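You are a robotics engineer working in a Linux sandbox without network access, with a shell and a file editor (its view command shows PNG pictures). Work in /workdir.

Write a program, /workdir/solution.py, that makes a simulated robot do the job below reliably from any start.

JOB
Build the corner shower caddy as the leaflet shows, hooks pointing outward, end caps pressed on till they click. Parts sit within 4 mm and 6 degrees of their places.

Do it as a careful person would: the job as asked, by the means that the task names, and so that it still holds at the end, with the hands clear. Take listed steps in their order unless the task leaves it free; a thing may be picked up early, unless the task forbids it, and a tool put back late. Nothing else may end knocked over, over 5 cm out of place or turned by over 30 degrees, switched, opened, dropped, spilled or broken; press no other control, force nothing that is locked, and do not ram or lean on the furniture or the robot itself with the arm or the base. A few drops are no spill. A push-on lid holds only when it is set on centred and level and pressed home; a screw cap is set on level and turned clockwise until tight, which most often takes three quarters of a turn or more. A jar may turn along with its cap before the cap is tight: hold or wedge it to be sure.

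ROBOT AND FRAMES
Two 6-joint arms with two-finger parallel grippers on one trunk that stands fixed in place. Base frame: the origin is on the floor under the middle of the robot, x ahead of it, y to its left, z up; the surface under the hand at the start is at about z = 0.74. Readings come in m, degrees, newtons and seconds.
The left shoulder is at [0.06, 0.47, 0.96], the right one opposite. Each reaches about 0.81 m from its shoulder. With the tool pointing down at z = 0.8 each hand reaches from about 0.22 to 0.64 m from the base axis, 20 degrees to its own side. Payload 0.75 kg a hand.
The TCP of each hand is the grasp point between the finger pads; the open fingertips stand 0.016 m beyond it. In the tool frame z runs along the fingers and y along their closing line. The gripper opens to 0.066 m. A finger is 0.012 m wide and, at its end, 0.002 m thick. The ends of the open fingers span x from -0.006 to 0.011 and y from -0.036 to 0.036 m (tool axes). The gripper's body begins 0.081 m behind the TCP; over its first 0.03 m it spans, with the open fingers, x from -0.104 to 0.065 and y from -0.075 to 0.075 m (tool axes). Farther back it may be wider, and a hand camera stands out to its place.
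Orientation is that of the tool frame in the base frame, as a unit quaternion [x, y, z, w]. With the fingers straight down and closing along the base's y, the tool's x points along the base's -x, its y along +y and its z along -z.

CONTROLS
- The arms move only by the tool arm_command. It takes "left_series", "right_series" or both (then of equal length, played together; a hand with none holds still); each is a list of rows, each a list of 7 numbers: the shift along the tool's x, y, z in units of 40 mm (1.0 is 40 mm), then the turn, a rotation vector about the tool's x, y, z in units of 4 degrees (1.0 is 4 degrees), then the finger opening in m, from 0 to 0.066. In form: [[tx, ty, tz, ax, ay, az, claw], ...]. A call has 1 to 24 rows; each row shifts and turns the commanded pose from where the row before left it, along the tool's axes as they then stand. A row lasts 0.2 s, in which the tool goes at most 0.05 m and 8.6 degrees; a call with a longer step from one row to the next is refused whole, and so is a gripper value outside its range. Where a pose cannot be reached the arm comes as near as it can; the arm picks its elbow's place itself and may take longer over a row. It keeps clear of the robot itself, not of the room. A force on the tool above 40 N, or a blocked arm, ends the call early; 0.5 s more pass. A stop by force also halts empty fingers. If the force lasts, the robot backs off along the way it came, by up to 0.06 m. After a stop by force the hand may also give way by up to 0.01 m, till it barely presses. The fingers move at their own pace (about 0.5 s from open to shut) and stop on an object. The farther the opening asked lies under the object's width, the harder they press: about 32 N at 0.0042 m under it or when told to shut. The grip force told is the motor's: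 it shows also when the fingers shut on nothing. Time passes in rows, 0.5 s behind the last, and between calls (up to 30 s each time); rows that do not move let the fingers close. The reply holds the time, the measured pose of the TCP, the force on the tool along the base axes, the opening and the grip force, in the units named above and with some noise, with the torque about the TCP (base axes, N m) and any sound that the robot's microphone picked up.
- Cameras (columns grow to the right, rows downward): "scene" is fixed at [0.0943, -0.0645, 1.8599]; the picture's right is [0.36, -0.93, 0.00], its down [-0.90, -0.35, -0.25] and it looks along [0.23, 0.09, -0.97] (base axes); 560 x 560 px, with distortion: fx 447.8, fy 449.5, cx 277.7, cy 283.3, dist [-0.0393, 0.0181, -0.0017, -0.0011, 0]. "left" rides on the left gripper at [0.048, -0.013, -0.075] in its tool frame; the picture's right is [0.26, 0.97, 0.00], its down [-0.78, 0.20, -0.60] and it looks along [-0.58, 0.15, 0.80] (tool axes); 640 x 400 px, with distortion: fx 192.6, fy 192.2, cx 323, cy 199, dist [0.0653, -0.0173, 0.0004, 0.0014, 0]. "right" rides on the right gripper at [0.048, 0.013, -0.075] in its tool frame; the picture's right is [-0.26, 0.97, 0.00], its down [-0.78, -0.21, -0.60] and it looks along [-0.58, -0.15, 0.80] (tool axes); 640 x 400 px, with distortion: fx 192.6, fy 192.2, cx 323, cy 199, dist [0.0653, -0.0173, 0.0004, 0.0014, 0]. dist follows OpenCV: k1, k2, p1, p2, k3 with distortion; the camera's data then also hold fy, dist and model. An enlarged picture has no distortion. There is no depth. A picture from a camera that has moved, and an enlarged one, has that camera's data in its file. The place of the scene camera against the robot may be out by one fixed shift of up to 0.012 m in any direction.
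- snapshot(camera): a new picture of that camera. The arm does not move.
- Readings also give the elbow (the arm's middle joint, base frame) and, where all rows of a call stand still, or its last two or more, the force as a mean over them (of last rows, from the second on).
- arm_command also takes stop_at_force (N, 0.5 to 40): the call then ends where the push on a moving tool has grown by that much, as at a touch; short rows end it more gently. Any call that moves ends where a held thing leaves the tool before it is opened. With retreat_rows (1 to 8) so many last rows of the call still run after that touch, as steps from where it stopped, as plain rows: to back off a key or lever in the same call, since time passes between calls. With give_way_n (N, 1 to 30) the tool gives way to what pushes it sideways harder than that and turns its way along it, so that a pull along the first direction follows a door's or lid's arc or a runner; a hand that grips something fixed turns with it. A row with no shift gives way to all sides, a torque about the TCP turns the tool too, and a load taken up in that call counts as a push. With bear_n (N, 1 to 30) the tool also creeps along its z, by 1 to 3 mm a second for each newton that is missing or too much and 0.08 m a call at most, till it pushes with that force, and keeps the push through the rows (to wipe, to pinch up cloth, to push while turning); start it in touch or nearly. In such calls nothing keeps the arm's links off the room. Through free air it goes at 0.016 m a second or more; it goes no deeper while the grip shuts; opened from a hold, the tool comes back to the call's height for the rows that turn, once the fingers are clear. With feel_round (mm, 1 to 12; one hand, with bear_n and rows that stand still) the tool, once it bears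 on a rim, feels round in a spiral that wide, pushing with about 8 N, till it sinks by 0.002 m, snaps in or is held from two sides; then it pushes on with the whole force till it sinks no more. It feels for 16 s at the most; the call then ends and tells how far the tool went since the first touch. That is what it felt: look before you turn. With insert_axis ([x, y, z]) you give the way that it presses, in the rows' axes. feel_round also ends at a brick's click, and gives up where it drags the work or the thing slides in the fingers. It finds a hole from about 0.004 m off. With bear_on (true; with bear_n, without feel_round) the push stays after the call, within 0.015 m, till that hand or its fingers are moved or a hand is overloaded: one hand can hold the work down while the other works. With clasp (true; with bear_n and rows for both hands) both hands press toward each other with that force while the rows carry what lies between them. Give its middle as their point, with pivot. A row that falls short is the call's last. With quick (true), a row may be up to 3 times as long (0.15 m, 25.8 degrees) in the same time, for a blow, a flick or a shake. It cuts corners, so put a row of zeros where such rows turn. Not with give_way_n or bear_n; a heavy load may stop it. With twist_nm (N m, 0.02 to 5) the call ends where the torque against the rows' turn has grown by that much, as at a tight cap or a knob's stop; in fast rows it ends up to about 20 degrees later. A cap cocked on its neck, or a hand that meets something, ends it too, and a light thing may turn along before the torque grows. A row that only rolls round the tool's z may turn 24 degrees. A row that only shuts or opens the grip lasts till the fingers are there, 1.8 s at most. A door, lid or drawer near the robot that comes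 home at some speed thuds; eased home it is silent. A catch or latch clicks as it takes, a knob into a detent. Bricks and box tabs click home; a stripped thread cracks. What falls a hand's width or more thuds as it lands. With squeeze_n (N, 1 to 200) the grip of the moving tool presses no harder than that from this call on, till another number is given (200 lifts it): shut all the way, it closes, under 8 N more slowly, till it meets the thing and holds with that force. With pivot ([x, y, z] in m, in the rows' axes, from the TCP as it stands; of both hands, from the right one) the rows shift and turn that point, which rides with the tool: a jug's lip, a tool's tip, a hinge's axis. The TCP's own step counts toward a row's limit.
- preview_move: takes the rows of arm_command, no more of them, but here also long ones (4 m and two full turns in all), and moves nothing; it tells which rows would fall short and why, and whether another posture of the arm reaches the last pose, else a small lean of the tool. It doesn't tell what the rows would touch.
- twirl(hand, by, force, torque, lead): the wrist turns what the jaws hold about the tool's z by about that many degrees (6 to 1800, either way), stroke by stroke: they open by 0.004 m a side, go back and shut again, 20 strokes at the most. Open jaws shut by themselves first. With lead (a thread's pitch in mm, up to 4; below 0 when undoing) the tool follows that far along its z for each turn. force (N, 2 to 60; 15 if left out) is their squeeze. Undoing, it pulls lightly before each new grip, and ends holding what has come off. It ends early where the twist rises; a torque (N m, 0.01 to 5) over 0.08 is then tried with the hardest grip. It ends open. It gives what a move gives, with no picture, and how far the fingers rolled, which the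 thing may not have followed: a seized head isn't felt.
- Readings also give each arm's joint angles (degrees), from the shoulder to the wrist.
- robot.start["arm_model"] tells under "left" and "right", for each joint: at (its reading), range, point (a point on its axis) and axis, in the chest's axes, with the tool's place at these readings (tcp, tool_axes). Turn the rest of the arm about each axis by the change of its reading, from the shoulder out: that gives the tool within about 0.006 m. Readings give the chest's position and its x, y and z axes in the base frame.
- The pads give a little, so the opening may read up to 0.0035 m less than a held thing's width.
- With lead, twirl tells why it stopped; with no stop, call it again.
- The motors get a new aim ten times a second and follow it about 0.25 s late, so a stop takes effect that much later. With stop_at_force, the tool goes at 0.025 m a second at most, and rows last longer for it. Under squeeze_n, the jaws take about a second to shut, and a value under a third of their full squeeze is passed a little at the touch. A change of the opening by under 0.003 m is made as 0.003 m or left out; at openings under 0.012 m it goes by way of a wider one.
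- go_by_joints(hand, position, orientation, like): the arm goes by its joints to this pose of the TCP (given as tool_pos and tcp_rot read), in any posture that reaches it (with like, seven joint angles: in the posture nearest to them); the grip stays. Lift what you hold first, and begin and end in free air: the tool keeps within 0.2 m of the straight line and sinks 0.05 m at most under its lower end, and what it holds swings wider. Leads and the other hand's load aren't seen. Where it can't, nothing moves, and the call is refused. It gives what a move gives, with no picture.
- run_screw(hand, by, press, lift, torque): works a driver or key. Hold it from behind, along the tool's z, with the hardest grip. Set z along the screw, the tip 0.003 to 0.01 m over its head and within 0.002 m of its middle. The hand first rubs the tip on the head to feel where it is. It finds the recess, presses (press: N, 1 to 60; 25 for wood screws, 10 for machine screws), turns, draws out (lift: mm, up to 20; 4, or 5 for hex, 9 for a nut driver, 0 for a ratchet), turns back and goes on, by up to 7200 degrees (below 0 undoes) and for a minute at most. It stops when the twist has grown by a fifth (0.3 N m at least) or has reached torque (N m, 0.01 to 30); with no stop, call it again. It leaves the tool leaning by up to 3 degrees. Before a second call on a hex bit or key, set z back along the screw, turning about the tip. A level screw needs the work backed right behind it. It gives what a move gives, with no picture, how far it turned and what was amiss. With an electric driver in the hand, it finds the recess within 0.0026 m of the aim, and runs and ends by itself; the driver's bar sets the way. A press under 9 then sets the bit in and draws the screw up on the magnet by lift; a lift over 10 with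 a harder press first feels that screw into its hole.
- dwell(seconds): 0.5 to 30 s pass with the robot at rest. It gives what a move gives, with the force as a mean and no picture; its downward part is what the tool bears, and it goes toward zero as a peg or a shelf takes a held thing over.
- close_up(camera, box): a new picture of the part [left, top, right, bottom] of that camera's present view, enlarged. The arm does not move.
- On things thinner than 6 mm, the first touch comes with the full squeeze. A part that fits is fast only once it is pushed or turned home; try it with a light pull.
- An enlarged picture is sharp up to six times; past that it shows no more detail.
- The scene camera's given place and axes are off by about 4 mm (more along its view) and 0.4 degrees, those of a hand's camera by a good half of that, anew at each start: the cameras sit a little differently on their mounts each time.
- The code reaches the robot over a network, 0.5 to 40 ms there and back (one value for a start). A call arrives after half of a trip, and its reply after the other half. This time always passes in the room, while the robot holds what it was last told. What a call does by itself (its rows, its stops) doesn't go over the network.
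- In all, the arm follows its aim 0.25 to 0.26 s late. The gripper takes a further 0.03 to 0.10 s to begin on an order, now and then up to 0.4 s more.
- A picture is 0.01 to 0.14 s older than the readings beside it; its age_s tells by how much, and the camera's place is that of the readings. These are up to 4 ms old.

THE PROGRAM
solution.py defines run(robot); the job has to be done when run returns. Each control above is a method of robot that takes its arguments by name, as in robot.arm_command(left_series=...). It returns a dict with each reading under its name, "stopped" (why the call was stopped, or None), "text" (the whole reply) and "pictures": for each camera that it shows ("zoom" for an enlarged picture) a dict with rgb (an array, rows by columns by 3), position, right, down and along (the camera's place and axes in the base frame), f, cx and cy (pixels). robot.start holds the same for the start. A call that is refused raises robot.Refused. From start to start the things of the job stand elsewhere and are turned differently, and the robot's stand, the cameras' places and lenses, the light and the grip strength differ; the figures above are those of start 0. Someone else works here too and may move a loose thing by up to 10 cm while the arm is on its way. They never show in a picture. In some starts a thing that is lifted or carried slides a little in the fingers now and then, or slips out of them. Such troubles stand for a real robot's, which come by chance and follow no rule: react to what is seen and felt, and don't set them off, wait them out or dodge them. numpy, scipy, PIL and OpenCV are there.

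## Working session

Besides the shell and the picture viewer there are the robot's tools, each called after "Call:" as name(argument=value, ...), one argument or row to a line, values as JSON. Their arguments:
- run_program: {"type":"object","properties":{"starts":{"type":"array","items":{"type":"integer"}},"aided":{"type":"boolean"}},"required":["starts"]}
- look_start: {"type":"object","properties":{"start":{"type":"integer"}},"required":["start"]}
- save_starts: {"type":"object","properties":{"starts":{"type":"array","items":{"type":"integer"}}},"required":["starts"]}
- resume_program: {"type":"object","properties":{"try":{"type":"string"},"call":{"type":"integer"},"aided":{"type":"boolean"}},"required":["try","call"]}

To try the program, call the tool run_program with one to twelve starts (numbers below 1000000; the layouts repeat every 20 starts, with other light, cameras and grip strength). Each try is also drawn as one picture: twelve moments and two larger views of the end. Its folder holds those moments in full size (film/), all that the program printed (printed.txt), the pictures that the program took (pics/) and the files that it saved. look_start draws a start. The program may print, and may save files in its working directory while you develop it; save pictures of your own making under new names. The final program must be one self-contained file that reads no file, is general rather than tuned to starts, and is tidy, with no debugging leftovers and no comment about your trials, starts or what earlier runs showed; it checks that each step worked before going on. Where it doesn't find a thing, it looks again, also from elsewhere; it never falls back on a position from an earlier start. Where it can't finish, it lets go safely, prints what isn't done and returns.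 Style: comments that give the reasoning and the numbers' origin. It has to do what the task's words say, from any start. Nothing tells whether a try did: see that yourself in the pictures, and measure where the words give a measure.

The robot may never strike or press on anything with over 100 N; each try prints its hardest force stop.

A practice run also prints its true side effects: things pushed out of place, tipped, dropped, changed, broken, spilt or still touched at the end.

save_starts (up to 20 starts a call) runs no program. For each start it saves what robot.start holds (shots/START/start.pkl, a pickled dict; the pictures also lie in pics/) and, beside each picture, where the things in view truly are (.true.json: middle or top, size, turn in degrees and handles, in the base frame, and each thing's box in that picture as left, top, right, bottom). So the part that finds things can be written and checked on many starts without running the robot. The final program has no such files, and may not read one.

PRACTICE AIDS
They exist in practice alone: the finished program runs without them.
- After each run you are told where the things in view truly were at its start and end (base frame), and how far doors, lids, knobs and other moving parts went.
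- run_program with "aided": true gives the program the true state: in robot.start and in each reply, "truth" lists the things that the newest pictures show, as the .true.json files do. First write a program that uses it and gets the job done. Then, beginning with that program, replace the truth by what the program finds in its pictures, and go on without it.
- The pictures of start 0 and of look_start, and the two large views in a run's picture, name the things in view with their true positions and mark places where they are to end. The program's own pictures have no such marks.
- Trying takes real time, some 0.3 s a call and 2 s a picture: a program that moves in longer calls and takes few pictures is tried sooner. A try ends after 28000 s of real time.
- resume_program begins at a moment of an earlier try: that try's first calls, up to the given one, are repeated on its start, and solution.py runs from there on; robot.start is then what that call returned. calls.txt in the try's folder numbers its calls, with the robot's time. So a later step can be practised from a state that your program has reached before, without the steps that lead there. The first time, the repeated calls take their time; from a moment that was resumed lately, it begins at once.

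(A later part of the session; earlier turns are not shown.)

```bash
cd /workdir && for s in 20 22 24 27 28; do echo == $s; awk '/FIT drain grid/{p=1} /FIT soap$/{p=0} p' runs/030_start$s/log.txt | grep -vE "match|review|travel|look|REVIEW|base" | cut -c1-140; done | head -150
```

```text
== 20
651 1181 FIT drain grid
651 1183  choose drain grid 8.61 ('right', (array([-24.,   0.,  24.]), 30, 46))
655 1188   truth drain grid [-3.5   1.45  0.52] yaw 0.49 tilt 0.32 0
658 1190   at grasp [-0.01 -0.34 -0.07]
659 1191   width 44.9 46 [-0.02 -0.42 -0.28] 27.0
664 1206   truth drain grid [-5.48  2.82  0.93] yaw 0.62 tilt 0.54 0
664 1206   hover [ 8.02 21.75  0.35  1.54] grip [-0.82 -0.   -0.79 -0.06  0.15 -0.42] width 44.9
669 1215   truth drain grid [-5.67  2.22  0.16] yaw -0.11 tilt 0.14 0
669 1215   hover [0.89 0.08 0.29 0.26] grip [-0.73  0.02 -0.97  0.    0.16 -0.2 ] width 44.9
670 1216     lower 16 [-0.56  0.56 16.32] [1.5, 1.9, 3.9]
671 1217     lower 13 [-0.18  0.46 14.2 ] [1.6, 0.7, 3.8]
672 1218     lower 7.5 [-0.07  0.46  8.58] [1.8, 1.1, 3.8]
673 1218     lower 4.0 [-0.31  0.26  3.86] [1.3, 1.6, 4.1]
678 1225   truth drain grid [-5.59  1.8   0.07] yaw 0.02 tilt 0.06 0
678 1225   CHECK drain grid [0.19 0.15 0.16 0.96]
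== 22
693 1335 FIT drain grid
693 1336  choose drain grid 8.82 ('right', (array([-24.,   0.,  24.]), 30, 46))
696 1341   truth drain grid [3.65 0.4  0.51] yaw 0.02 tilt 0.15 0
700 1344   at grasp [-1.58  0.8  -0.85]
701 1345   width 44.9 46 [-1.49  0.5  -1.37] 33.1
707 1366   truth drain grid [3.01 1.56 0.29] yaw -0.37 tilt 1.27 1
707 1366   hover [ 6.58 18.26  1.29  0.46] grip [-2.3  -0.05 -0.92 -0.72  0.32 -0.52] width 44.9
711 1373   truth drain grid [2.78 1.21 0.55] yaw 0.15 tilt 0.17 0
711 1374   hover [0.44 0.63 0.24 0.03] grip [-2.34 -0.04 -0.87 -0.7   0.34 -0.52] width 44.9
712 1375     lower 16 [ 0.56 -0.02 16.14] [1.8, 1.8, 4.7]
713 1376     lower 13 [ 0.64  0.77 13.25] [1.2, 0.1, 3.7]
714 1376     lower 7.5 [0.64 1.1  8.1 ] [1.1, 1.1, 4.7]
715 1377     lower 4.0 [0.6  1.03 4.82] [1.2, 0.9, 3.9]
720 1383   truth drain grid [2.65 1.08 0.13] yaw -0.22 tilt 0.15 0
720 1383   CHECK drain grid [0.61 0.02 0.05 0.41]
== 24
759 1367 FIT drain grid
759 1368  choose drain grid 9.38 ('right', (array([-24.,   0.,  24.]), 30, 46))
761 1372   truth drain grid [10.79  3.38  0.35] yaw 1.33 tilt 0.28 0
765 1376   at grasp [-2.65  0.55 -1.2 ]
766 1377   width 44.9 46 [-1.55  1.09 -1.25] 31.3
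772 1394   truth drain grid [2.37 3.88 0.72] yaw 1.27 tilt 1.74 2
772 1395   hover [ 4.89 14.35  1.8   0.74] grip [-2.9  -0.03 -0.28 -0.35  0.21 -0.39] width 44.9
780 1408   truth drain grid [2.85 3.34 0.85] yaw 1.23 tilt 0.22 0
780 1408   hover [0.17 0.6  0.24 0.36] grip [-2.92 -0.02 -0.29 -0.3   0.2  -0.26] width 44.9
781 1410     lower 16 [-0.47  2.13 15.4 ] [-0.1, -0.2, 2.9]
782 1411     lower 13 [-1.45  2.61 13.49] [0.6, 1.3, 3.6]
783 1411     lower 7.5 [-0.63  1.36  7.77] [-0.4, -0.5, 3.6]
784 1412     lower 4.0 [-0.21  1.18  5.45] [1.4, 0.6, 4.1]
789 1418   truth drain grid [1.82 3.53 0.47] yaw 1.24 tilt 0.05 0
789 1419   CHECK drain grid [2.83 0.07 0.15 0.27]
789 1419 MISHAP the drain grid does not sit right
794 1425 FIT drain grid
794 1426  choose drain grid 15.18 ('left', (array([-14.,   0.,  28.]), 50, 46))
796 1429   truth drain grid [1.41 3.38 0.26] yaw 1.14 tilt 0.18 0
799 1431   at grasp [-0.76  0.19  0.74]
800 1436   width 44.7 46 [-0.45  0.44  0.22] 30.9
805 1447   truth drain grid [2.26 3.25 1.66] yaw 0.33 tilt 0.19 0
805 1448   hover [ 2.16 16.19  0.23  0.16] grip [-0.11 -0.21 -0.08 -0.42  0.19 -0.14] width 44.7
809 1453   truth drain grid [1.9  3.89 0.27] yaw 1.24 tilt 0.35 0
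809 1453   hover [0.71 0.19 0.29 0.2 ] grip [ 0.   -0.1  -0.29 -0.45  0.16 -0.15] width 44.7
810 1454     lower 16 [-0.48 -0.65 17.61] [0.1, 0.2, 3.7]
811 1455     lower 13 [-0.54 -0.23 14.28] [0.5, -1.1, 3.6]
812 1456     lower 7.5 [ 1.23 -0.06  7.9 ] [1.6, -0.3, 3.6]
813 1458     lower 4.0 [2.56 1.27 4.52] [0.9, -0.4, 3.4]
818 1466   truth drain grid [2.08 4.14 0.39] yaw 1.15 tilt 0.03 0
818 1466   CHECK drain grid [4.49 0.16 0.08 0.55]
818 1466 MISHAP the drain grid does not sit right
823 1472 FIT drain grid
823 1473  choose drain grid 15.71 ('left', (array([-14.,   0.,  28.]), 50, 46))
826 1477   truth drain grid [1.91 4.21 0.22] yaw 1.09 tilt 0.15 0
829 1480   at grasp [ 0.9   0.65 -0.69]
830 1483   width 44.9 46 [ 0.79  0.85 -0.98] 31.1
834 1493   truth drain grid [2.34 3.55 0.88] yaw 1.04 tilt 0.3 0
834 1494   hover [ 4.19 15.4   0.28  0.68] grip [-1.27 -0.19  0.04  0.35 -0.05  0.51] width 44.9
839 1500   truth drain grid [2.18 3.71 0.92] yaw 0.88 tilt 0.22 0
839 1500   hover [0.12 0.41 0.12 0.23] grip [-1.15 -0.21 -0.13  0.43 -0.09  0.6 ] width 44.9
840 1502     lower 16 [ 0.24  0.07 15.87] [0.7, -0.6, 3.6]
841 1502     lower 13 [ 0.08  0.48 12.54] [1.1, 0.5, 4.4]
842 1503     lower 7.5 [ 0.44 -0.06  7.7 ] [1.0, -1.1, 5.3]
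843 1504     lower 4.0 [-0.2  -0.13  5.42] [1.6, -0.4, 2.8]
848 1509   truth drain grid [1.83 3.62 0.43] yaw 1.0 tilt 0.05 0
848 1510   CHECK drain grid [2.02 0.14 0.1  0.38]
== 27
658 1242 FIT drain grid
658 1245  choose drain grid 9.21 ('right', (array([-24.,   0.,  24.]), 30, 46))
661 1252   truth drain grid [-0.65 -0.38  0.22] yaw 0.47 tilt 0.13 0
665 1254   at grasp [-1.19  0.14 -1.23]
666 1255   width 44.9 46 [-0.68  0.46 -1.15] 29.0
672 1271   truth drain grid [-0.04 -0.67  0.54] yaw 0.47 tilt 0.65 1
672 1271   hover [ 0.7  16.11  0.76  0.04] grip [ 0.65 -0.04 -1.33  0.19 -0.02 -0.11] width 44.9
678 1281   truth drain grid [-0.07 -1.09  0.46] yaw 0.31 tilt 0.13 0
678 1282   hover [0.09 0.95 0.02 0.24] grip [ 0.72 -0.04 -1.43  0.3  -0.08 -0.05] width 44.9
679 1284     lower 16 [ 0.29  0.07 16.51] [-0.8, -0.7, 4.4]
680 1284     lower 13 [ 0.08  0.16 12.94] [0.4, 0.7, 3.9]
681 1285     lower 7.5 [-0.14  0.06  7.28] [0.4, 0.3, 4.6]
682 1285     lower 4.0 [-0.84 -0.61  3.15] [0.3, 1.8, 3.8]
687 1293   truth drain grid [-0.45 -0.6   0.55] yaw 0.11 tilt 0.09 0
687 1293   CHECK drain grid [2.66 0.02 0.06 0.25]
687 1293 MISHAP the drain grid does not sit right
692 1303 FIT drain grid
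692 1303  choose drain grid 13.74 ('right', (array([-14.,   0.,  28.]), 40, 46))
694 1309   truth drain grid [-0.33 -0.32  0.49] yaw 0.13 tilt 0.2 0
698 1312   at grasp [ 1.39 -0.34  0.89]
699 1317   width 44.7 46 [ 1.41 -0.24  0.69] 28.8
704 1325   truth drain grid [-0.71 -0.96  1.18] yaw 0.46 tilt 0.24 0
704 1326   hover [ 0.13 16.66  0.3   0.94] grip [-0.5   0.09  0.87 -0.83  0.06 -0.91] width 44.7
710 1336   truth drain grid [ 0.24 -1.08  1.11] yaw 0.38 tilt 0.19 0
710 1337   hover [0.31 0.44 0.25 0.21] grip [-0.5  -0.04  0.84 -0.7   0.07 -0.7 ] width 44.7
711 1339     lower 16 [-0.54  0.69 16.04] [0.7, 0.3, 4.0]
712 1339     lower 13 [-0.82  0.26 13.84] [0.5, 0.6, 4.1]
713 1340     lower 7.5 [-0.4   0.72  8.13] [0.4, -0.4, 3.0]
714 1340     lower 4.0 [-0.03  1.23  4.75] [0.4, -1.0, 3.4]
719 1347   truth drain grid [-0.61 -1.19  0.56] yaw -0.18 tilt 0.1 0
719 1347   CHECK drain grid [1.65 0.04 0.07 0.8 ]
== 28
625 1126 FIT drain grid
625 1128  choose drain grid 9.36 ('right', (array([-24.,   0.,  24.]), 30, 46))
628 1134   truth drain grid [-0.48 -2.11  0.21] yaw 0.43 tilt 0.11 0
631 1135   at grasp [-1.82  0.51 -0.54]
632 1136   width 44.9 46 [-1.14  1.26 -0.99] 29.2
638 1150   truth drain grid [ 0.06 -2.09  0.88] yaw 0.62 tilt 0.6 1
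638 1151   hover [ 0.96 21.66  0.57  0.3 ] grip [ 1.16 -0.05 -1.72  0.18  0.1   0.07] width 44.9
642 1157   truth drain grid [ 0.46 -1.54  1.01] yaw -0.18 tilt 0.21 0
642 1158   hover [0.33 1.3  0.13 0.14] grip [ 1.2   0.06 -1.82  0.24  0.11  0.22] width 44.9
643 1161     lower 16 [ 0.07  0.1  15.89] [-2.2, -3.3, 0.9]
644 1161     lower 13 [ 0.41  0.88 14.7 ] [1.2, 0.8, 4.5]
645 1162     lower 7.5 [0.61 0.59 8.68] [0.3, -0.2, 3.9]
646 1163     lower 4.0 [0.07 0.13 4.47] [1.6, 1.4, 3.6]
651 1170   truth drain grid [ 0.28 -2.07  0.25] yaw 0.12 tilt 0.06 0
651 1170   CHECK drain grid [0.44 0.11 0.11 0.87]
```

```bash
cd /workdir && cat dev/s2_parts.py
```

```text
# ---------------------------------------------------------------------------
# The kit. Sizes are in millimetres, measured from enlarged pictures of the parts.
# Each part's origin is in the middle of its underside and its z points up.
# ---------------------------------------------------------------------------

TABLE_COLOUR = (140, 126, 100)
STEEL = (170, 165, 150)  # mirrors its surroundings, so its tone is never relied on
GREY, SLATE, BLACK, WHITE = (92, 96, 98), (66, 66, 66), (32, 32, 32), (180, 180, 175)
TEAL, BLUE, YELLOW = (35, 130, 122), (36, 70, 150), (195, 150, 18)
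PINK, ORANGE, WOOD = (185, 118, 135), (190, 90, 22), (140, 102, 62)

# A tray is a quarter circle of 180 mm radius; its corner lies on +y, its arc towards -y.
TRAY_RADIUS, TRAY_CORNER, TRAY_WALL, TRAY_HEIGHT, TRAY_FLOOR = 180.2, 90.0, 3.1, 20.0, 4.0
POSTS = [(0.0, 67.1), (-102.5, -35.5), (102.5, -35.5)]
BASE_FEET, PAD_TOP, PEG_TOP, BUSH_TOP = 2.0, 10.0, 26.0, 8.0
LONG_LEG, SHORT_LEG, SPIGOT = 100.0, 70.0, 24.0
DRIP_SEAT_Y, SOAP_SEAT_Y, POT_SEAT_Y = -30.0, -43.0, 19.0
SOCKETS = [shift(0, TRAY_CORNER) @ turn("z", a) @ shift(0, -188, TRAY_HEIGHT) for a in (-17, 17)]
HOOK_PIN, GRID_SEAT, GRID_HEIGHT = 14.6, 3.9, 25.0
RACK_PLACES = [shift(x, 0, 10) for x in range(-125, 126, 50)]
BOARD_HOOKS = [shift(x, 35, 48.4) @ turn("x", 2) for x in (-30, 30)]
BOARD_CAPS = [shift(x, -34.3, 10) for x in (-46.7, 0, 46.7)]


def tray_outline(inset, radius):
    """The quarter circle, drawn in by inset, with its three corners rounded."""
    angle = np.linspace(-135, -45, 13) * DEG
    corners = np.r_[[[0, 0]], TRAY_RADIUS * np.c_[np.cos(angle), np.sin(angle)]]
    normals = unit(np.roll(corners, -1, 0) - corners)[:, ::-1] * [1, -1]
    points = []
    for corner, before, after in zip(corners, np.roll(normals, 1, 0), normals):
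        mitre = (before + after) / (1 + before @ after)
        if before @ after > 0.5:
            points.append([corner - inset * mitre])
        else:
            arc = np.arctan2(before[1], before[0]) + np.linspace(0, np.arccos(before @ after), 5)
            points.append(corner - (inset + radius) * mitre + radius * np.c_[np.cos(arc), np.sin(arc)])
    return np.concatenate(points) + [0, TRAY_CORNER]


def tray(colour, z=0.0):
    outer, inner = tray_outline(0, 8.2), tray_outline(TRAY_WALL, 5)
    return Solid(closed([level(outer, 0), level(outer, TRAY_HEIGHT), level(inner, TRAY_HEIGHT),
                         level(inner, TRAY_FLOOR)]), colour, shift(z=z))


def pan_seat(pan_length, colour, at):
    """A 6 mm high frame that leaves 0.6 mm round a pan."""
    outer, inner = oblong(pan_length + 9.2, 65.2, 0.3), oblong(pan_length + 1.2, 57.2, 7.3)
    return Solid([level(outer, 0), level(outer, 6), level(inner, 6), level(inner, 0)], colour, at)


def base_solids():
    floor = BASE_FEET + TRAY_FLOOR
    peg = lathe([(12.5, floor), (12.5, PAD_TOP - 0.3), (6, PAD_TOP), (6, PEG_TOP - 1.5), (4.5, PEG_TOP),
                 (0, PEG_TOP)])
    return [tray(GREY, BASE_FEET), pan_seat(110, GREY, shift(0, DRIP_SEAT_Y, floor)),
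            *(Solid(peg, GREY, shift(x, y)) for x, y in POSTS)]


def shelf_solids(colour):
    bush = lathe([(12.4, TRAY_FLOOR), (12.4, BUSH_TOP - 0.4), (6.45, BUSH_TOP - 0.4), (6.45, 0)])
    slot = level(oblong(2.8, 33.8, steps=0) + [0, -145.1], TRAY_FLOOR + 0.05)
    return [tray(colour), *(Solid(bush, colour, shift(x, y)) for x, y in POSTS),
            *(Solid([slot, hub(slot)], BLACK, shift(0, TRAY_CORNER) @ turn("z", a)) for a in range(-28, 29, 7))]


def hook_shelf_solids():
    outer, bore = oblong(16, 16.5, steps=0) + [0, 0.75], oblong(8.8, 8.8, steps=0)
    socket = [level(outer, -16.5), level(outer, -0.7), level(bore, -0.7), level(bore, -16.5)]
    return shelf_solids(TEAL) + [Solid(socket, TEAL, at) for at in SOCKETS]


def soap_shelf_solids():
    ring = lathe([(27.4, 0), (27.4, 6.3), (24.4, 6.3), (24.4, 0)])
    return shelf_solids(WHITE) + [pan_seat(85, WHITE, shift(0, SOAP_SEAT_Y, TRAY_FLOOR)),
                                  Solid(ring, WHITE, shift(0, POT_SEAT_Y, TRAY_FLOOR))]


def leg_solids(height):
    top = height + SPIGOT
    return [Solid(lathe([(0, 0), (10, 0), (10, height - 0.6), (9.4, height), (0, height)]), STEEL),
            Solid(lathe([(5.95, height), (5.95, top - 1.5), (4.5, top), (0, top)]), SLATE)]


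def pan_solids(pan_length, height, colour):
    profile = [(4, 0), (1.9, 0.9), (1, 3), (0, height), (2, height), (3, 6), (3.5, 4), (5, 2.5), (7, 2)]
    return [Solid(closed([level(oblong(pan_length - 2 * d, 56 - 2 * d, 8.7 - d), z) for d, z in profile]), colour)]


def hook_solids():
    """The hook's origin is where its pin meets its head; the hook itself points to -y."""
    boxes = [((-7, 7), (-16, 6), (0, 12), 1.9), ((-5, 5), (-15.8, -11.2), (-33.5, 1), 1.1),
             ((-5, 5), (-33.7, -11.2), (-33.5, -29.4), 1.1), ((-5, 5), (-33.7, -29.1), (-33.5, -16.7), 1.1),
             ((-4, 4), (-4, 4), (-HOOK_PIN, 1), 1.0)]
    return [Solid(block(*box), ORANGE) for box in boxes]


def cap_solids():
    angle = np.arange(-15, 91, 15) * DEG
    knob = zip(10.95 * np.cos(angle), 22.7 + 10.5 * np.sin(angle))
    return [Solid(lathe([(0, 0), (10, 0), (9.55, 13.5), *knob]), BLACK)]


def grid_solids():
    fins = [block((x, x + 3.85), (-22.9, 22.9), (7.8, GRID_HEIGHT))[1:] for x in np.linspace(-35, 31.15, 8)]
    return [Solid(rings, WHITE) for rings in [block((-35, 35), (-22.9, 22.9), (0, 7.8)), *fins]]


def pot_solids():
    return [Solid(lathe([(0, 0), (22.6, 0), (26, 70), (24, 70), (20.6, 3), (0, 3)], 40), YELLOW)]


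def soap_solids():
    return [Solid(block((-31, 31), (-20, 20), (0, 20), 6, 4), PINK)]


def rack_solids():
    return [Solid(block((-145.8, 145.8), (-28, 28), (0, 10), 1), WOOD)]


def board_solids():
    posts = [block((x - 8.3, x + 8.3), (26.5, 43), (10, 48)) for x in (-30, 30)]
    return [Solid(rings, WOOD) for rings in [block((-71, 71), (-52.3, 52.3), (0, 10), 1), *posts]]


# Sections of a finger in tool axes: z, its limits in x, and its limits outward from the opening.
FINGER = [(-81, -15.8, 19.1, 6.5, 25.3), (-60.7, -17.3, 20.6, 7.0, 25.1), (-57, -23.7, 26.1, 6.5, 25.1),
          (-52, -24.1, 29.6, 6.1, 24.0), (-47, -22.9, 26.3, 5.9, 24.0), (-40.1, -20.4, 19.9, 5.2, 24.0),
          (-27, -15.7, 17.2, 3.95, 20.0), (-10, -9.8, 13.9, 2.3, 12.65), (14.8, -0.9, 9.1, -0.1, 1.5)]
# The rest of the hand as boxes: slide rail, motor, camera, and the bracket opposite the camera.
HAND_BOXES = [((-26, 26), (-76, 76), (-112, -79)), ((-30, 30), (-24, 24), (-215, -112)),
              ((26, 66), (-28, 28), (-100, -70)), ((-108, -30), (-27, 27), (-150, -95))]
HAND = [Solid(block(*box), BLACK) for box in HAND_BOXES]
PINCH = shift(3, 0, 10)  # where things are taken: the fingertips end 6 mm farther on and 7 mm to each side


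def finger_solids(opening):
    rings = closed([level([(x1, y1), (x0, y1), (x0, y0), (x1, y0)], z) for z, x0, x1, y0, y1 in FINGER])
    return [Solid(rings, BLACK, np.diag([1.0, side, 1, 1]) @ shift(0, opening / 2)) for side in (1, -1)]


HAND_CLOUD = surface(HAND, 12)
FINGER_CLOUD = surface(finger_solids(0)[:1], 4)


def finger_cloud(opening):
    one = FINGER_CLOUD + [0, opening * MM / 2, 0]
    return np.r_[one, one * [1, -1, 1]]
```

```bash
cd /workdir && cat > dev/tgrid.py <<'EOF'
import sys,glob,re;sys.path.insert(0,'/workdir/dev')
import harness,numpy as np
m=harness.load()
for run in sorted(glob.glob('/workdir/runs/'+sys.argv[1]+'*')):
    L=open(run+'/log.txt').read().split('\n')
    snaps=sorted(glob.glob(run+'/v/*_step.pkl')+glob.glob(run+'/v/*_mishap.pkl'))
    for i,l in enumerate(L):
        g=re.match(r' *(\d+) .*CHECK (drain grid|soap pan|soap|brush pot) \[',l)
        if not g: continue
        n=int(g[1]);f=[s for s in snaps if int(s.split('/')[-1][:4])>=n][0]
        last=[x for x in L[:i] if ' lower ' in x][-1]
        b,F=m.dev.unsnap(f,None)
        out=[(p.things[0].name,((p.things[0].T-p.T)[:3,3]*1e3).round(1)) for p in F.places[-4:] if p.on.thing and np.linalg.norm((p.things[0].T-p.T)[:3,3])<.02]
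        print(run[-7:],n,g[2],last[13:48],out)
EOF
OMP_NUM_THREADS=1 timeout 500 python3 dev/tgrid.py 030
```

```text
start20 625 soap pan lower -2 [ 0.04  1.01 -0.24] [-2.8, [('soap pan', array([ 0. ,  1.3, -0. ]))]
start20 651 brush pot lower -2 [ 0.04  1.01 -0.24] [-2.8, [('soap pan', array([ 0.3,  1.2, -0.2])), ('brush pot', array([ 0.1,  0.6, -0.6]))]
start20 678 drain grid lower 4.0 [-0.31  0.26  3.86] [1.3, [('soap pan', array([ 0.2,  0.9, -0.2])), ('brush pot', array([ 0.2,  0.6, -0.5])), ('drain grid', array([-0.1,  0.2, -0.2]))]
start20 745 soap lower 0.5 [ 0.15 -0.26  0.88] [3.7, [('soap pan', array([ 0. ,  0.9, -0.3])), ('brush pot', array([ 0. ,  0.6, -0.7])), ('drain grid', array([-0.1, -0.5, -0.2])), ('soap', array([0.1, 0.2, 0.6]))]
start22 665 soap pan lower -2 [-0.08  0.58 -0.39] [2.7,  [('soap pan', array([ 0.1,  0.2, -0.6]))]
start22 693 brush pot lower -2 [ 0.28  1.03 -0.51] [2.2,  [('soap pan', array([ 0.2,  0.6, -0.5])), ('brush pot', array([ 0.4,  0.6, -0.7]))]
start22 720 drain grid lower 4.0 [0.6  1.03 4.82] [1.2, 0. [('soap pan', array([ 0. ,  0.6, -0.3])), ('brush pot', array([ 0.4,  0.6, -0.6])), ('drain grid', array([-0.6,  0.1, -0. ]))]
start22 744 soap lower 0.5 [ 0.24 -0.08  0.88] [1.3, [('soap pan', array([ 0. ,  0.5, -0.3])), ('brush pot', array([ 0.4,  0.7, -0.5])), ('drain grid', array([-0.6, -0. , -0.1])), ('soap', array([-0.3, -0.2,  0.8]))]
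start24 732 soap pan lower -2 [-0.83  0.88 -0.48] [5.4,  [('soap pan', array([-1. ,  1. , -0.4]))]
start24 759 brush pot lower -2 [-0.64  1.03 -0.5 ] [2.2,  [('soap pan', array([-0.9,  0.9, -0.5])), ('brush pot', array([-0.8,  0.5, -0.8]))]
start24 789 drain grid lower 4.0 [-0.21  1.18  5.45] [1.4, [('soap pan', array([-1. ,  1. , -0.3])), ('brush pot', array([-0.9,  0.6, -0.6])), ('drain grid', array([-1.7,  2.2, -0.1]))]
start24 818 drain grid lower 4.0 [2.56 1.27 4.52] [0.9, -0 [('soap pan', array([-0.4,  0.9, -0.2])), ('brush pot', array([-0.2,  0.6, -0.6])), ('drain grid', array([ 2.4,  3.8, -0.2]))]
start24 848 drain grid lower 4.0 [-0.2  -0.13  5.42] [1.6, [('soap pan', array([-0.1,  1. , -0.1])), ('brush pot', array([-0. ,  0.7, -0.6])), ('drain grid', array([ 1. ,  1.8, -0.1]))]
start24 874 soap lower 0.5 [ 0.59 -0.01  0.4 ] [1.8, [('soap pan', array([-0.1,  1. , -0.2])), ('brush pot', array([-0.1,  0.7, -0.6])), ('drain grid', array([ 1.2,  1.9, -0.3])), ('soap', array([0.5, 0.1, 0.7]))]
start27 632 soap pan lower -2 [-0.45 -0.42  0.36] [2.0,  [('soap pan', array([-0.2, -0.5, -0.4]))]
start27 658 brush pot lower -2 [ 1.08  1.1  -0.28] [6.4,  [('soap pan', array([-0.1, -0.6, -0.5])), ('brush pot', array([ 1. ,  1. , -0.6]))]
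start27 687 drain grid lower 4.0 [-0.84 -0.61  3.15] [0.3, [('soap pan', array([-0.6, -0.4, -0.2])), ('brush pot', array([ 0.9,  0.9, -0.6])), ('drain grid', array([-2. , -1.7, -0. ]))]
start27 719 drain grid lower 4.0 [-0.03  1.23  4.75] [0.4, [('soap pan', array([-0.7, -0.3, -0.1])), ('brush pot', array([ 1. ,  0.8, -0.6])), ('drain grid', array([ 0. ,  1.6, -0. ]))]
start27 744 soap lower 0.5 [ 0.98 -0.07  1.19] [1.2, [('soap pan', array([-0.7, -0.5, -0.2])), ('brush pot', array([ 0.9,  0.9, -0.5])), ('drain grid', array([-0.1,  1.7, -0.1])), ('soap', array([ 0.2, -0.2,  0.6]))]
start28 598 soap pan lower -2 [0.28 1.51 0.26] [4.3, 6.9 [('soap pan', array([-0.2,  0.9, -0.3]))]
start28 625 brush pot lower -2 [-0.39  0.53 -0.44] [10.2, [('soap pan', array([-0.1,  0.9, -0.4])), ('brush pot', array([-0.9, -0.2, -0.7]))]
start28 651 drain grid lower 4.0 [0.07 0.13 4.47] [1.6, 1. [('soap pan', array([-0.3,  0.9, -0.2])), ('brush pot', array([-1. , -0.3, -0.6])), ('drain grid', array([-0.3,  0.3, -0.1]))]
start28 675 soap lower 0.5 [ 0.62 -0.33  0.44] [1.6, [('soap pan', array([-0.3,  1. , -0.2])), ('brush pot', array([-1.1, -0.2, -0.5])), ('drain grid', array([-0.3,  0.4, -0.2])), ('soap', array([ 0.6, -0.5,  0.6]))]
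```

```bash
cd /workdir && python3 mont.py /tmp/m.jpg 2 0.8 runs/030_start23/v/0350*_fallen.jpg runs/030_start26/v/0342*_fallen.jpg runs/030_start21/v/0783*_fallen.jpg; cat dev/why.py; awk '$1>=92 && $1<=125' runs/030_start23/log.txt | cut -c1-160; ls runs/030_start23/v/*step.pkl runs/030_start26/v/*step.pkl | tail -25
```

```text
import sys,glob;sys.path.insert(0,'/workdir/dev')
import harness,numpy as np
m=harness.load();globals().update(m.__dict__)
def last(run,tag='step'): return m.dev.unsnap(sorted(glob.glob(f'/workdir/runs/{run}*/v/*{tag}*.pkl'))[-1],None)
def why(b,thing,T0,arms=None):
    ob=b.obstacles(without=thing)
    for arm in arms or b.arms:
        for h in holds(thing):
            for t in thing.likenesses[:2]:
                T=T0@t@h.tool
                if arm.ease(T)>-18: print(arm.side[0],h.text,round(yaw_of(t)),'ease',round(arm.ease(T)),round(arm.ease(lifted(T,45))),arm.joints_for(T).round(),'gap',round(min(room(ob,apply(lifted(T,u),finger_cloud(h.opening))) for u in (0,25)),1),round(room(ob,apply(T,HAND_CLOUD)),1))
 92  299   travel left [0.4  0.07 0.8 ] room 24.84 via 1.05 0.82 [-52.  40.  81.   7.  53. -56.]
 94  301    match ['drip pan'] [0.84]
 94  301   look pick drip pan [0.84] rest [0.84]
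 94  301   truth drip pan [4.1  3.74 0.3 ] yaw 0.8 tilt 0.17 0
 99  304   at grasp [-1.67  1.71 -2.16]
100  305   width 55.0 56 [-1.56  1.5  -2.15] 25.9
100  306   travel left [0.46 0.5  0.79] room 25.0 via 0.94 0.94 [  1.  26. 112.  12.  39. -74.]
101  308   TEXT ['stopped in row 5 (left hand): the held thing left the tool; the commanded pose is now the measured one']
101  308 MISHAP the left arm stopped in row 5 (left hand): the held thing left the tool; the commanded pose is now the measured one
103  309   travel left [0.33 0.16 1.07] room 25.0 via 0.9 1.09 [-49.  -4.  95.  -2.  68.  -4.]
105  312    match ['hook shelf', 'soap shelf'] [0.84]
105  312   guesses drip pan 0.7996171 [(array([0.39, 0.07]), [168, 24, 132, 84])]
105  312    match ['drip pan'] [0.43 0.7 ]
105  313    match ['drip pan'] [0.29 0.47 0.46 0.46 0.5  0.46]
105  313    match ['drip pan'] [0.29 0.34 0.47 0.36 0.31 0.32]
105  313    match ['drip pan'] [0.3  0.35 0.3  0.47 0.47 0.46]
106  314    match ['drip pan'] [0.97]
106  314    CONFIRM drip pan 0.97 [0.39 0.07 0.74] 0
106  315 ASIDE drip pan
106  315  choose drip pan 4.27 ('left', (array([ 0.,  0., 16.]), 10, 56))
106  315  choose drip pan 4.59 ('left', (array([ 0.,  0., 16.]), 10, 56))
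106  315   spot [0.45 0.51 0.74] 60.0 [0. 0. 1.] True
106  315   travel right [ 0.34 -0.33  1.03] room 25.0 via 1.09 1.05 [ 25. -18. 115.   1.  70.  -1.]
107  316   travel left [0.39 0.07 0.8 ] room 25.0 via 1.09 0.82 [-53.  40.  82.   8.  53. -58.]
109  318    match ['drip pan'] [0.82]
109  318   look pick drip pan [0.82] rest [0.85]
109  318   truth drip pan [4.1  3.82 0.07] yaw 0.31 tilt 0.08 0
115  322   at grasp [-0.04  1.64 -1.02]
116  323   width 55.0 56 [ 0.48  0.6  -1.49] 26.0
116  324   travel left [0.45 0.51 0.79] room 25.0 via 0.94 0.94 [  2.  25. 114.  12.  38. -74.]
119  329    match ['drip pan'] [0.75]
119  329   look hover drip pan [0.75] rest [0.]
119  329   truth drip pan [-0.3   4.17 -0.04] yaw 0.16 tilt 1.18 1
119  329   hover [ 4.6  16.96  1.18  0.16] grip [ 0.01  0.08 -1.64  0.74 -0.31  0.18] width 55.0
122  332     lower 1 [-2.6  -0.04  0.43] [-6.3, 0.0, 3.4]
123  333     lower -2 [-2.05 -0.13  0.03] [-6.2, -0.2, 11.0]
runs/030_start23/v/0209_step.pkl
runs/030_start23/v/0241_step.pkl
runs/030_start23/v/0274_step.pkl
runs/030_start23/v/0302_step.pkl
runs/030_start23/v/0336_step.pkl
runs/030_start23/v/0353_step.pkl
runs/030_start23/v/0369_step.pkl
runs/030_start23/v/0389_step.pkl
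runs/030_start26/v/0000_step.pkl
runs/030_start26/v/0035_step.pkl
runs/030_start26/v/0052_step.pkl
runs/030_start26/v/0069_step.pkl
runs/030_start26/v/0086_step.pkl
runs/030_start26/v/0103_step.pkl
runs/030_start26/v/0119_step.pkl
runs/030_start26/v/0136_step.pkl
runs/030_start26/v/0160_step.pkl
runs/030_start26/v/0193_step.pkl
runs/030_start26/v/0221_step.pkl
runs/030_start26/v/0255_step.pkl
runs/030_start26/v/0289_step.pkl
runs/030_start26/v/0314_step.pkl
runs/030_start26/v/0325_step.pkl
runs/030_start26/v/0335_step.pkl
runs/030_start26/v/0345_step.pkl
```

View /tmp/m.jpg

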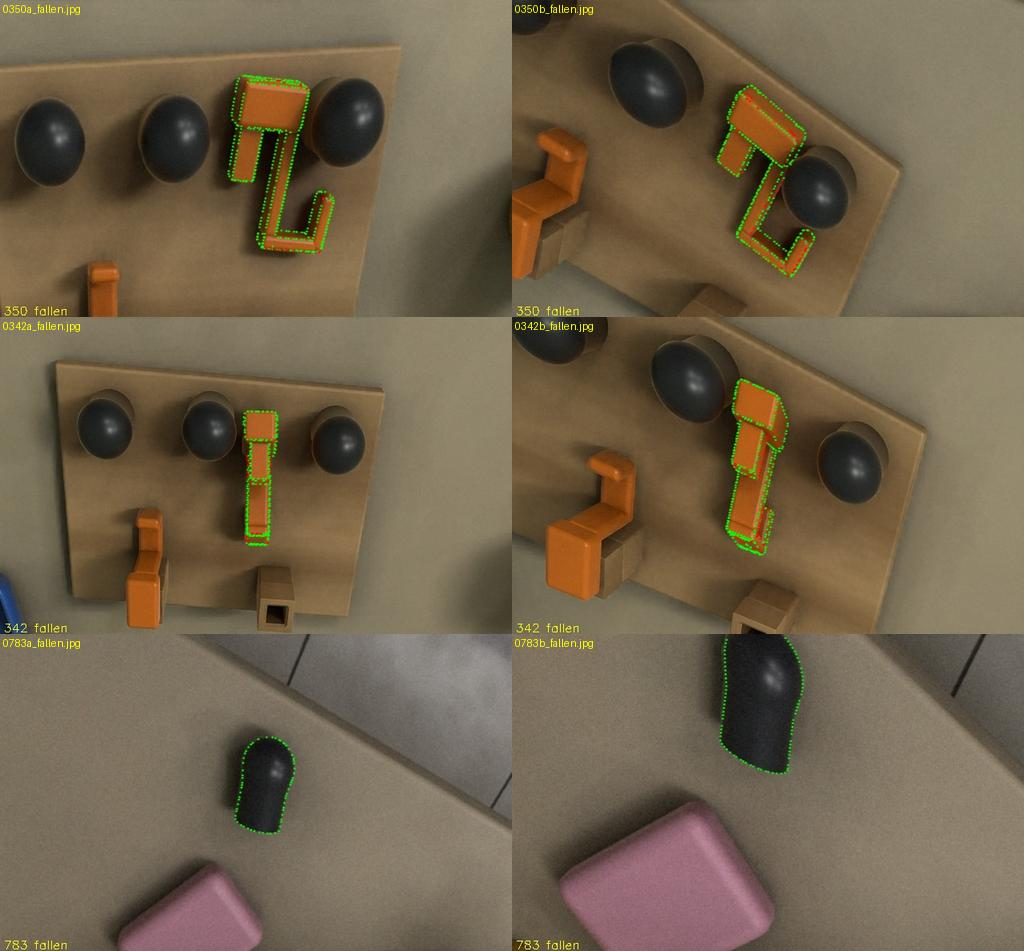

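```bash
cd /workdir && cat dev/tdrop.py; cat > /tmp/t1.py <<'EOF'
import sys;sys.path.insert(0,'/workdir/dev')
from why import *
import time
m.dev.quiet=True
b,F=m.dev.unsnap('/workdir/runs/030_start23/v/0353_step.pkl',None)
th=[h for h in b.hooks if h.fallen][0];pl=F.due()
print([np.round(r[2,:3],2) for r in th.rests()])
ob=b.obstacles(without=th);own=cKDTree(th.cloud)
H=holds(th);print(len(H))
for arm in b.arms:
  for i,h in enumerate(H):
    if own.query(apply(h.tool, HAND_CLOUD))[0].min() < 7 * MM: continue
    a=F.effort(arm,th.T@h.tool,h.opening,ob);g=F.effort(arm,pl.T@h.tool,h.width+5,ob)
    if min(a,g)<np.inf: print(arm.side,i,h.text,h.tool[:3,2].round(2),round(a,1),round(g,1))
EOF
OMP_NUM_THREADS=1 timeout 500 python3 /tmp/t1.py
```

```text
import os;os.environ['OMP_NUM_THREADS']=os.environ['OPENBLAS_NUM_THREADS']='1'
exec(open('/workdir/dev/why.py').read())
import cv2,time;cv2.setNumThreads(1)
os.makedirs('/tmp/dr/v',exist_ok=True);m.dev.out='/tmp/dr'
class N:n=0
m.dev.robot=N
for fn in sorted(glob.glob('/workdir/runs/024_start'+sys.argv[1]+'/v/*_drop.pkl')):
    b,((view,near),thing,home)=m.dev.unsnap(fn,None)
    if len(sys.argv)>2 and not any(x in thing.name for x in sys.argv[2:]): continue
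    N.n=int(fn.split('start')[1][0])*1000+int(os.path.basename(fn)[:4])
    def cu(arm,pts,margin):
        p=apply(inv(near.T),pts[0]);c=near.pixels(p);r=margin*MM*near.f/p[2];k=np.clip(200/r,1,5*view.f/near.f)
        M=np.array([[k,0,320-k*c[0]],[0,k,200-k*c[1]]])
        return View(dict(rgb=cv2.warpAffine(near.rgb,M,(640,400),flags=cv2.INTER_CUBIC,borderMode=cv2.BORDER_REPLICATE),f=near.f*k,cx=(M@np.r_[near.centre,1])[0],cy=(M@np.r_[near.centre,1])[1]),near.camera)
    b.close_up=cu
    b.find_fallen(thing,[a for a in b.arms if a.camera is view.camera][0],view)
    if not thing.known: print(N.n,'NOT FOUND',thing.name)
[array([-1.  ,  0.  ,  0.06]), array([1.  , 0.  , 0.06]), array([ 0.  ,  0.85, -0.53]), array([-0.  , -0.78,  0.63])]
290
left 0 (array([ 0., -5., 12.]), 30, 14) [-0.   -0.5  -0.87] inf 3.2
left 1 (array([ 0., -5., 12.]), 20, 14) [-0.   -0.34 -0.94] inf 2.5
left 2 (array([ 0., -5., 11.]), 10, 14) [-0.   -0.17 -0.98] inf 2.4
left 3 (array([ 0., -5., 10.]), 0, 14) [ 0.  0. -1.] inf 2.7
left 4 (array([ 0., -5., 11.]), 10, 14) [ 0.    0.17 -0.98] inf 2.5
left 5 (array([ 0., -5., 12.]), 20, 14) [ 0.    0.34 -0.94] inf 2.6
left 6 (array([ 0., -5., 12.]), 30, 14) [ 0.    0.5  -0.87] inf 2.9
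left 7 (array([ 0., -5., 13.]), 40, 14) [ 0.    0.64 -0.77] inf 3.4
left 8 (array([ 0., -5., 13.]), 50, 14) [ 0.    0.77 -0.64] inf 4.0
left 9 (array([ 0., -5., 13.]), 60, 14) [ 0.    0.87 -0.5 ] inf 4.6
left 10 (array([ 0., -5., 10.]), 0, 22) [ 0.  0. -1.] inf 3.0
left 11 (array([ 0., -5., 11.]), 10, 22) [ 0.17  0.   -0.98] inf 2.9
left 12 (array([ 0., -5., 12.]), 20, 22) [ 0.34  0.   -0.94] inf 3.0
left 13 (array([ 0., -5., 12.]), 30, 22) [ 0.5   0.   -0.87] inf 3.2
left 14 (array([ 0., -5., 13.]), 40, 22) [ 0.64  0.   -0.77] inf 3.7
left 15 (array([-2., -5., 11.]), 45, 22) [ 0.71  0.   -0.71] inf 5.0
left 16 (array([-2., -5., 11.]), 50, 22) [ 0.77  0.   -0.64] inf 5.5
left 17 (array([-2., -5., 11.]), 60, 22) [ 0.87  0.   -0.5 ] inf 6.0
left 18 (array([ 0., -5., 10.]), 0, 22) [-0.  0. -1.] inf 4.3
left 19 (array([ 0., -5., 11.]), 10, 22) [-0.17  0.   -0.98] inf 4.4
left 20 (array([ 0., -5., 12.]), 20, 22) [-0.34  0.   -0.94] inf 4.4
left 21 (array([ 0., -5., 12.]), 30, 22) [-0.5   0.   -0.87] inf 4.7
left 26 (array([-0., -5.,  8.]), 0, 14) [ 0.  0. -1.] inf 3.4
left 37 (array([-0., -6.,  8.]), 15, 14) [ 0.    0.26 -0.97] inf 4.2
left 48 (array([-0., -6.,  8.]), 30, 14) [ 0.    0.5  -0.87] inf 5.9
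left 59 (array([-0., -6.,  7.]), 45, 14) [ 0.    0.71 -0.71] inf 6.7
left 70 (array([-0., -7.,  7.]), 60, 14) [ 0.    0.87 -0.5 ] inf 8.5
left 81 (array([-0., -7.,  7.]), 75, 14) [ 0.    0.97 -0.26] inf 9.7
left 268 (array([ 0., -4.,  8.]), 30, 14) [-0.   -0.5  -0.87] inf 4.8
left 279 (array([ 0., -4.,  8.]), 15, 14) [-0.   -0.26 -0.97] inf 3.6
right 5 (array([ 0., -5., 12.]), 20, 14) [ 0.    0.34 -0.94] inf 3.9
right 6 (array([ 0., -5., 12.]), 30, 14) [ 0.    0.5  -0.87] inf 3.7
right 7 (array([ 0., -5., 13.]), 40, 14) [ 0.    0.64 -0.77] inf 3.8
right 8 (array([ 0., -5., 13.]), 50, 14) [ 0.    0.77 -0.64] inf 4.2
right 9 (array([ 0., -5., 13.]), 60, 14) [ 0.    0.87 -0.5 ] inf 4.8
right 19 (array([ 0., -5., 11.]), 10, 22) [-0.17  0.   -0.98] inf 3.0
right 20 (array([ 0., -5., 12.]), 20, 22) [-0.34  0.   -0.94] inf 2.7
right 21 (array([ 0., -5., 12.]), 30, 22) [-0.5   0.   -0.87] inf 3.0
right 22 (array([ 0., -5., 13.]), 40, 22) [-0.64  0.   -0.77] inf 4.0
right 48 (array([-0., -6.,  8.]), 30, 14) [ 0.    0.5  -0.87] inf 6.6
right 59 (array([-0., -6.,  7.]), 45, 14) [ 0.    0.71 -0.71] inf 6.9
right 62 (array([-5.,  0., -1.]), 90, 26.6) [ 0.71 -0.71  0.  ] 7.0 inf
right 70 (array([-0., -7.,  7.]), 60, 14) [ 0.    0.87 -0.5 ] inf 8.8
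right 73 (array([-5.,  0., -1.]), 90, 26.6) [ 0.87 -0.5   0.  ] 4.9 inf
right 84 (array([-5.,  0., -1.]), 90, 26.6) [ 0.97 -0.26  0.  ] 3.8 inf
right 86 (array([ -5., -14., -11.]), 90, 45.5) [ 0.97 -0.26  0.  ] 5.8 inf
right 90 (array([ -5., -22., -27.]), 105, 22.5) [0.97 0.   0.26] 7.4 inf
right 95 (array([-5.,  0., -1.]), 90, 26.6) [ 1. -0.  0.] 2.6 inf
right 97 (array([ -5., -14., -11.]), 90, 45.5) [ 1. -0.  0.] 5.8 inf
right 99 (array([ -5., -14., -22.]), 90, 4.6) [1. 0. 0.] 4.8 inf
right 101 (array([ -5., -22., -27.]), 90, 22.5) [1. 0. 0.] 4.5 inf
right 106 (array([-5.,  0., -1.]), 90, 26.6) [ 0.97  0.26 -0.  ] 2.4 inf
right 112 (array([ -5., -22., -27.]), 75, 22.5) [ 0.97  0.   -0.26] 5.4 inf
```

```bash
cd /workdir && grep -E "CONFIRM (drain grid|rack) 0\.[56]" runs/027_*/log.txt runs/029_*/log.txt runs/030_*/log.txt | cut -c1-100; grep -E "CONFIRM (drain grid|rack)" runs/030_*/log.txt | cut -c1-100;  cat dev/s3_vision.py | sed -n 1,354p | grep -n "def \|^class "
```

```text
runs/027_start0/log.txt: 40  135    CONFIRM rack 0.51 [0.3  0.28 0.74] 0
runs/027_start0/log.txt: 43  146    CONFIRM rack 0.57 [0.3  0.32 0.74] 0
runs/027_start1/log.txt: 21   86    CONFIRM rack 0.67 [0.41 0.28 0.74] 0
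runs/027_start15/log.txt: 28  101    CONFIRM rack 0.61 [0.37 0.29 0.74] 0
runs/027_start3/log.txt: 26   91    CONFIRM rack 0.6 [0.4  0.3  0.74] 0
runs/027_start3/log.txt: 29  103    CONFIRM drain grid 0.68 [ 0.37 -0.1   0.74] 0
runs/027_start5/log.txt: 27   87    CONFIRM rack 0.63 [0.37 0.3  0.74] 0
runs/029_start20/log.txt: 23  106    CONFIRM drain grid 0.64 [ 0.33 -0.11  0.74] 0
runs/029_start24/log.txt: 17   64    CONFIRM rack 0.64 [0.39 0.26 0.74] 0
runs/029_start24/log.txt: 70  168    CONFIRM drain grid 0.65 [ 0.35 -0.13  0.74] 0
runs/030_start21/log.txt: 15  120    CONFIRM drain grid 0.67 [ 0.37 -0.12  0.74] 0
runs/030_start22/log.txt: 11  123    CONFIRM drain grid 0.65 [ 0.45 -0.16  0.74] 0
runs/030_start23/log.txt: 14  111    CONFIRM drain grid 0.66 [ 0.37 -0.11  0.74] 0
runs/030_start24/log.txt: 11   87    CONFIRM drain grid 0.66 [ 0.39 -0.12  0.74] 0
runs/030_start26/log.txt: 13   81    CONFIRM drain grid 0.63 [ 0.42 -0.09  0.74] 0
runs/030_start27/log.txt: 15  123    CONFIRM drain grid 0.69 [ 0.42 -0.11  0.74] 0
runs/030_start28/log.txt: 12   85    CONFIRM drain grid 0.68 [ 0.36 -0.13  0.74] 0
runs/030_start20/log.txt: 21  121    CONFIRM drain grid 0.86 [ 0.34 -0.1   0.74] 0
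runs/030_start20/log.txt: 32  181    CONFIRM rack 0.81 [0.31 0.32 0.74] 0
runs/030_start21/log.txt: 15  120    CONFIRM drain grid 0.67 [ 0.37 -0.12  0.74] 0
runs/030_start21/log.txt: 23  178    CONFIRM rack 0.85 [0.41 0.28 0.74] 0
runs/030_start22/log.txt: 11  123    CONFIRM drain grid 0.65 [ 0.45 -0.16  0.74] 0
runs/030_start22/log.txt: 28  214    CONFIRM drain grid 0.95 [ 0.45 -0.16  0.74] 0
runs/030_start22/log.txt: 31  234    CONFIRM rack 0.83 [0.42 0.32 0.74] 0
runs/030_start23/log.txt: 14  111    CONFIRM drain grid 0.66 [ 0.37 -0.11  0.74] 0
runs/030_start23/log.txt: 27  199    CONFIRM rack 0.75 [0.41 0.29 0.74] 0
runs/030_start24/log.txt: 11   87    CONFIRM drain grid 0.66 [ 0.39 -0.12  0.74] 0
runs/030_start24/log.txt: 27  212    CONFIRM rack 0.75 [0.39 0.26 0.74] 0
runs/030_start26/log.txt: 13   81    CONFIRM drain grid 0.63 [ 0.42 -0.09  0.74] 0
runs/030_start26/log.txt: 16  108    CONFIRM drain grid 0.89 [ 0.41 -0.09  0.74] 0
runs/030_start26/log.txt: 29  181    CONFIRM rack 0.74 [0.37 0.3  0.74] 0
runs/030_start27/log.txt: 15  123    CONFIRM drain grid 0.69 [ 0.42 -0.11  0.74] 0
runs/030_start27/log.txt: 24  191    CONFIRM rack 0.83 [0.41 0.26 0.74] 0
runs/030_start28/log.txt: 12   85    CONFIRM drain grid 0.68 [ 0.36 -0.13  0.74] 0
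runs/030_start28/log.txt: 26  165    CONFIRM rack 0.84 [0.39 0.29 0.74] 0
14:def tone(rgb):
18:class Body:
22:    def __init__(self, estimate, solids=(), parent=None, unknowns=6):
28:    def offset(self):
32:    def T(self):
36:    def doubt(self):
39:    def rides_on(self, other):
42:    def put(self, parent, T, sigma):
47:    def fade(self, keep, sigma):
55:    def loosen(self, sigma):
59:class View:
62:    def __init__(self, picture, camera):
80:    def T(self):
83:    def pixels(self, points):
87:    def inside(self, pixels):
92:    def slopes(self, blur):
104:def cast(view, bodies, pixels):
148:class Lines:
152:    def __init__(self, view, wanted, others=(), spacing=5.0, probe=1.2):
193:    def scale(self):
197:    def strength(self, gradient, grain):
205:    def measure(self, reach):
226:    def motion(self, estimate):
244:    def score(self, where, blur):
254:    def support(self):
265:class Estimate:
268:    def __init__(self):
272:    def enrol(self, body, unknowns):
277:    def save(self):
280:    def restore(self, saved):
285:    def pin(self, sight, within):
294:    def search(self, sights, boldness, farthest):
319:    def fit(self, sights, reaches, guess=None):
```

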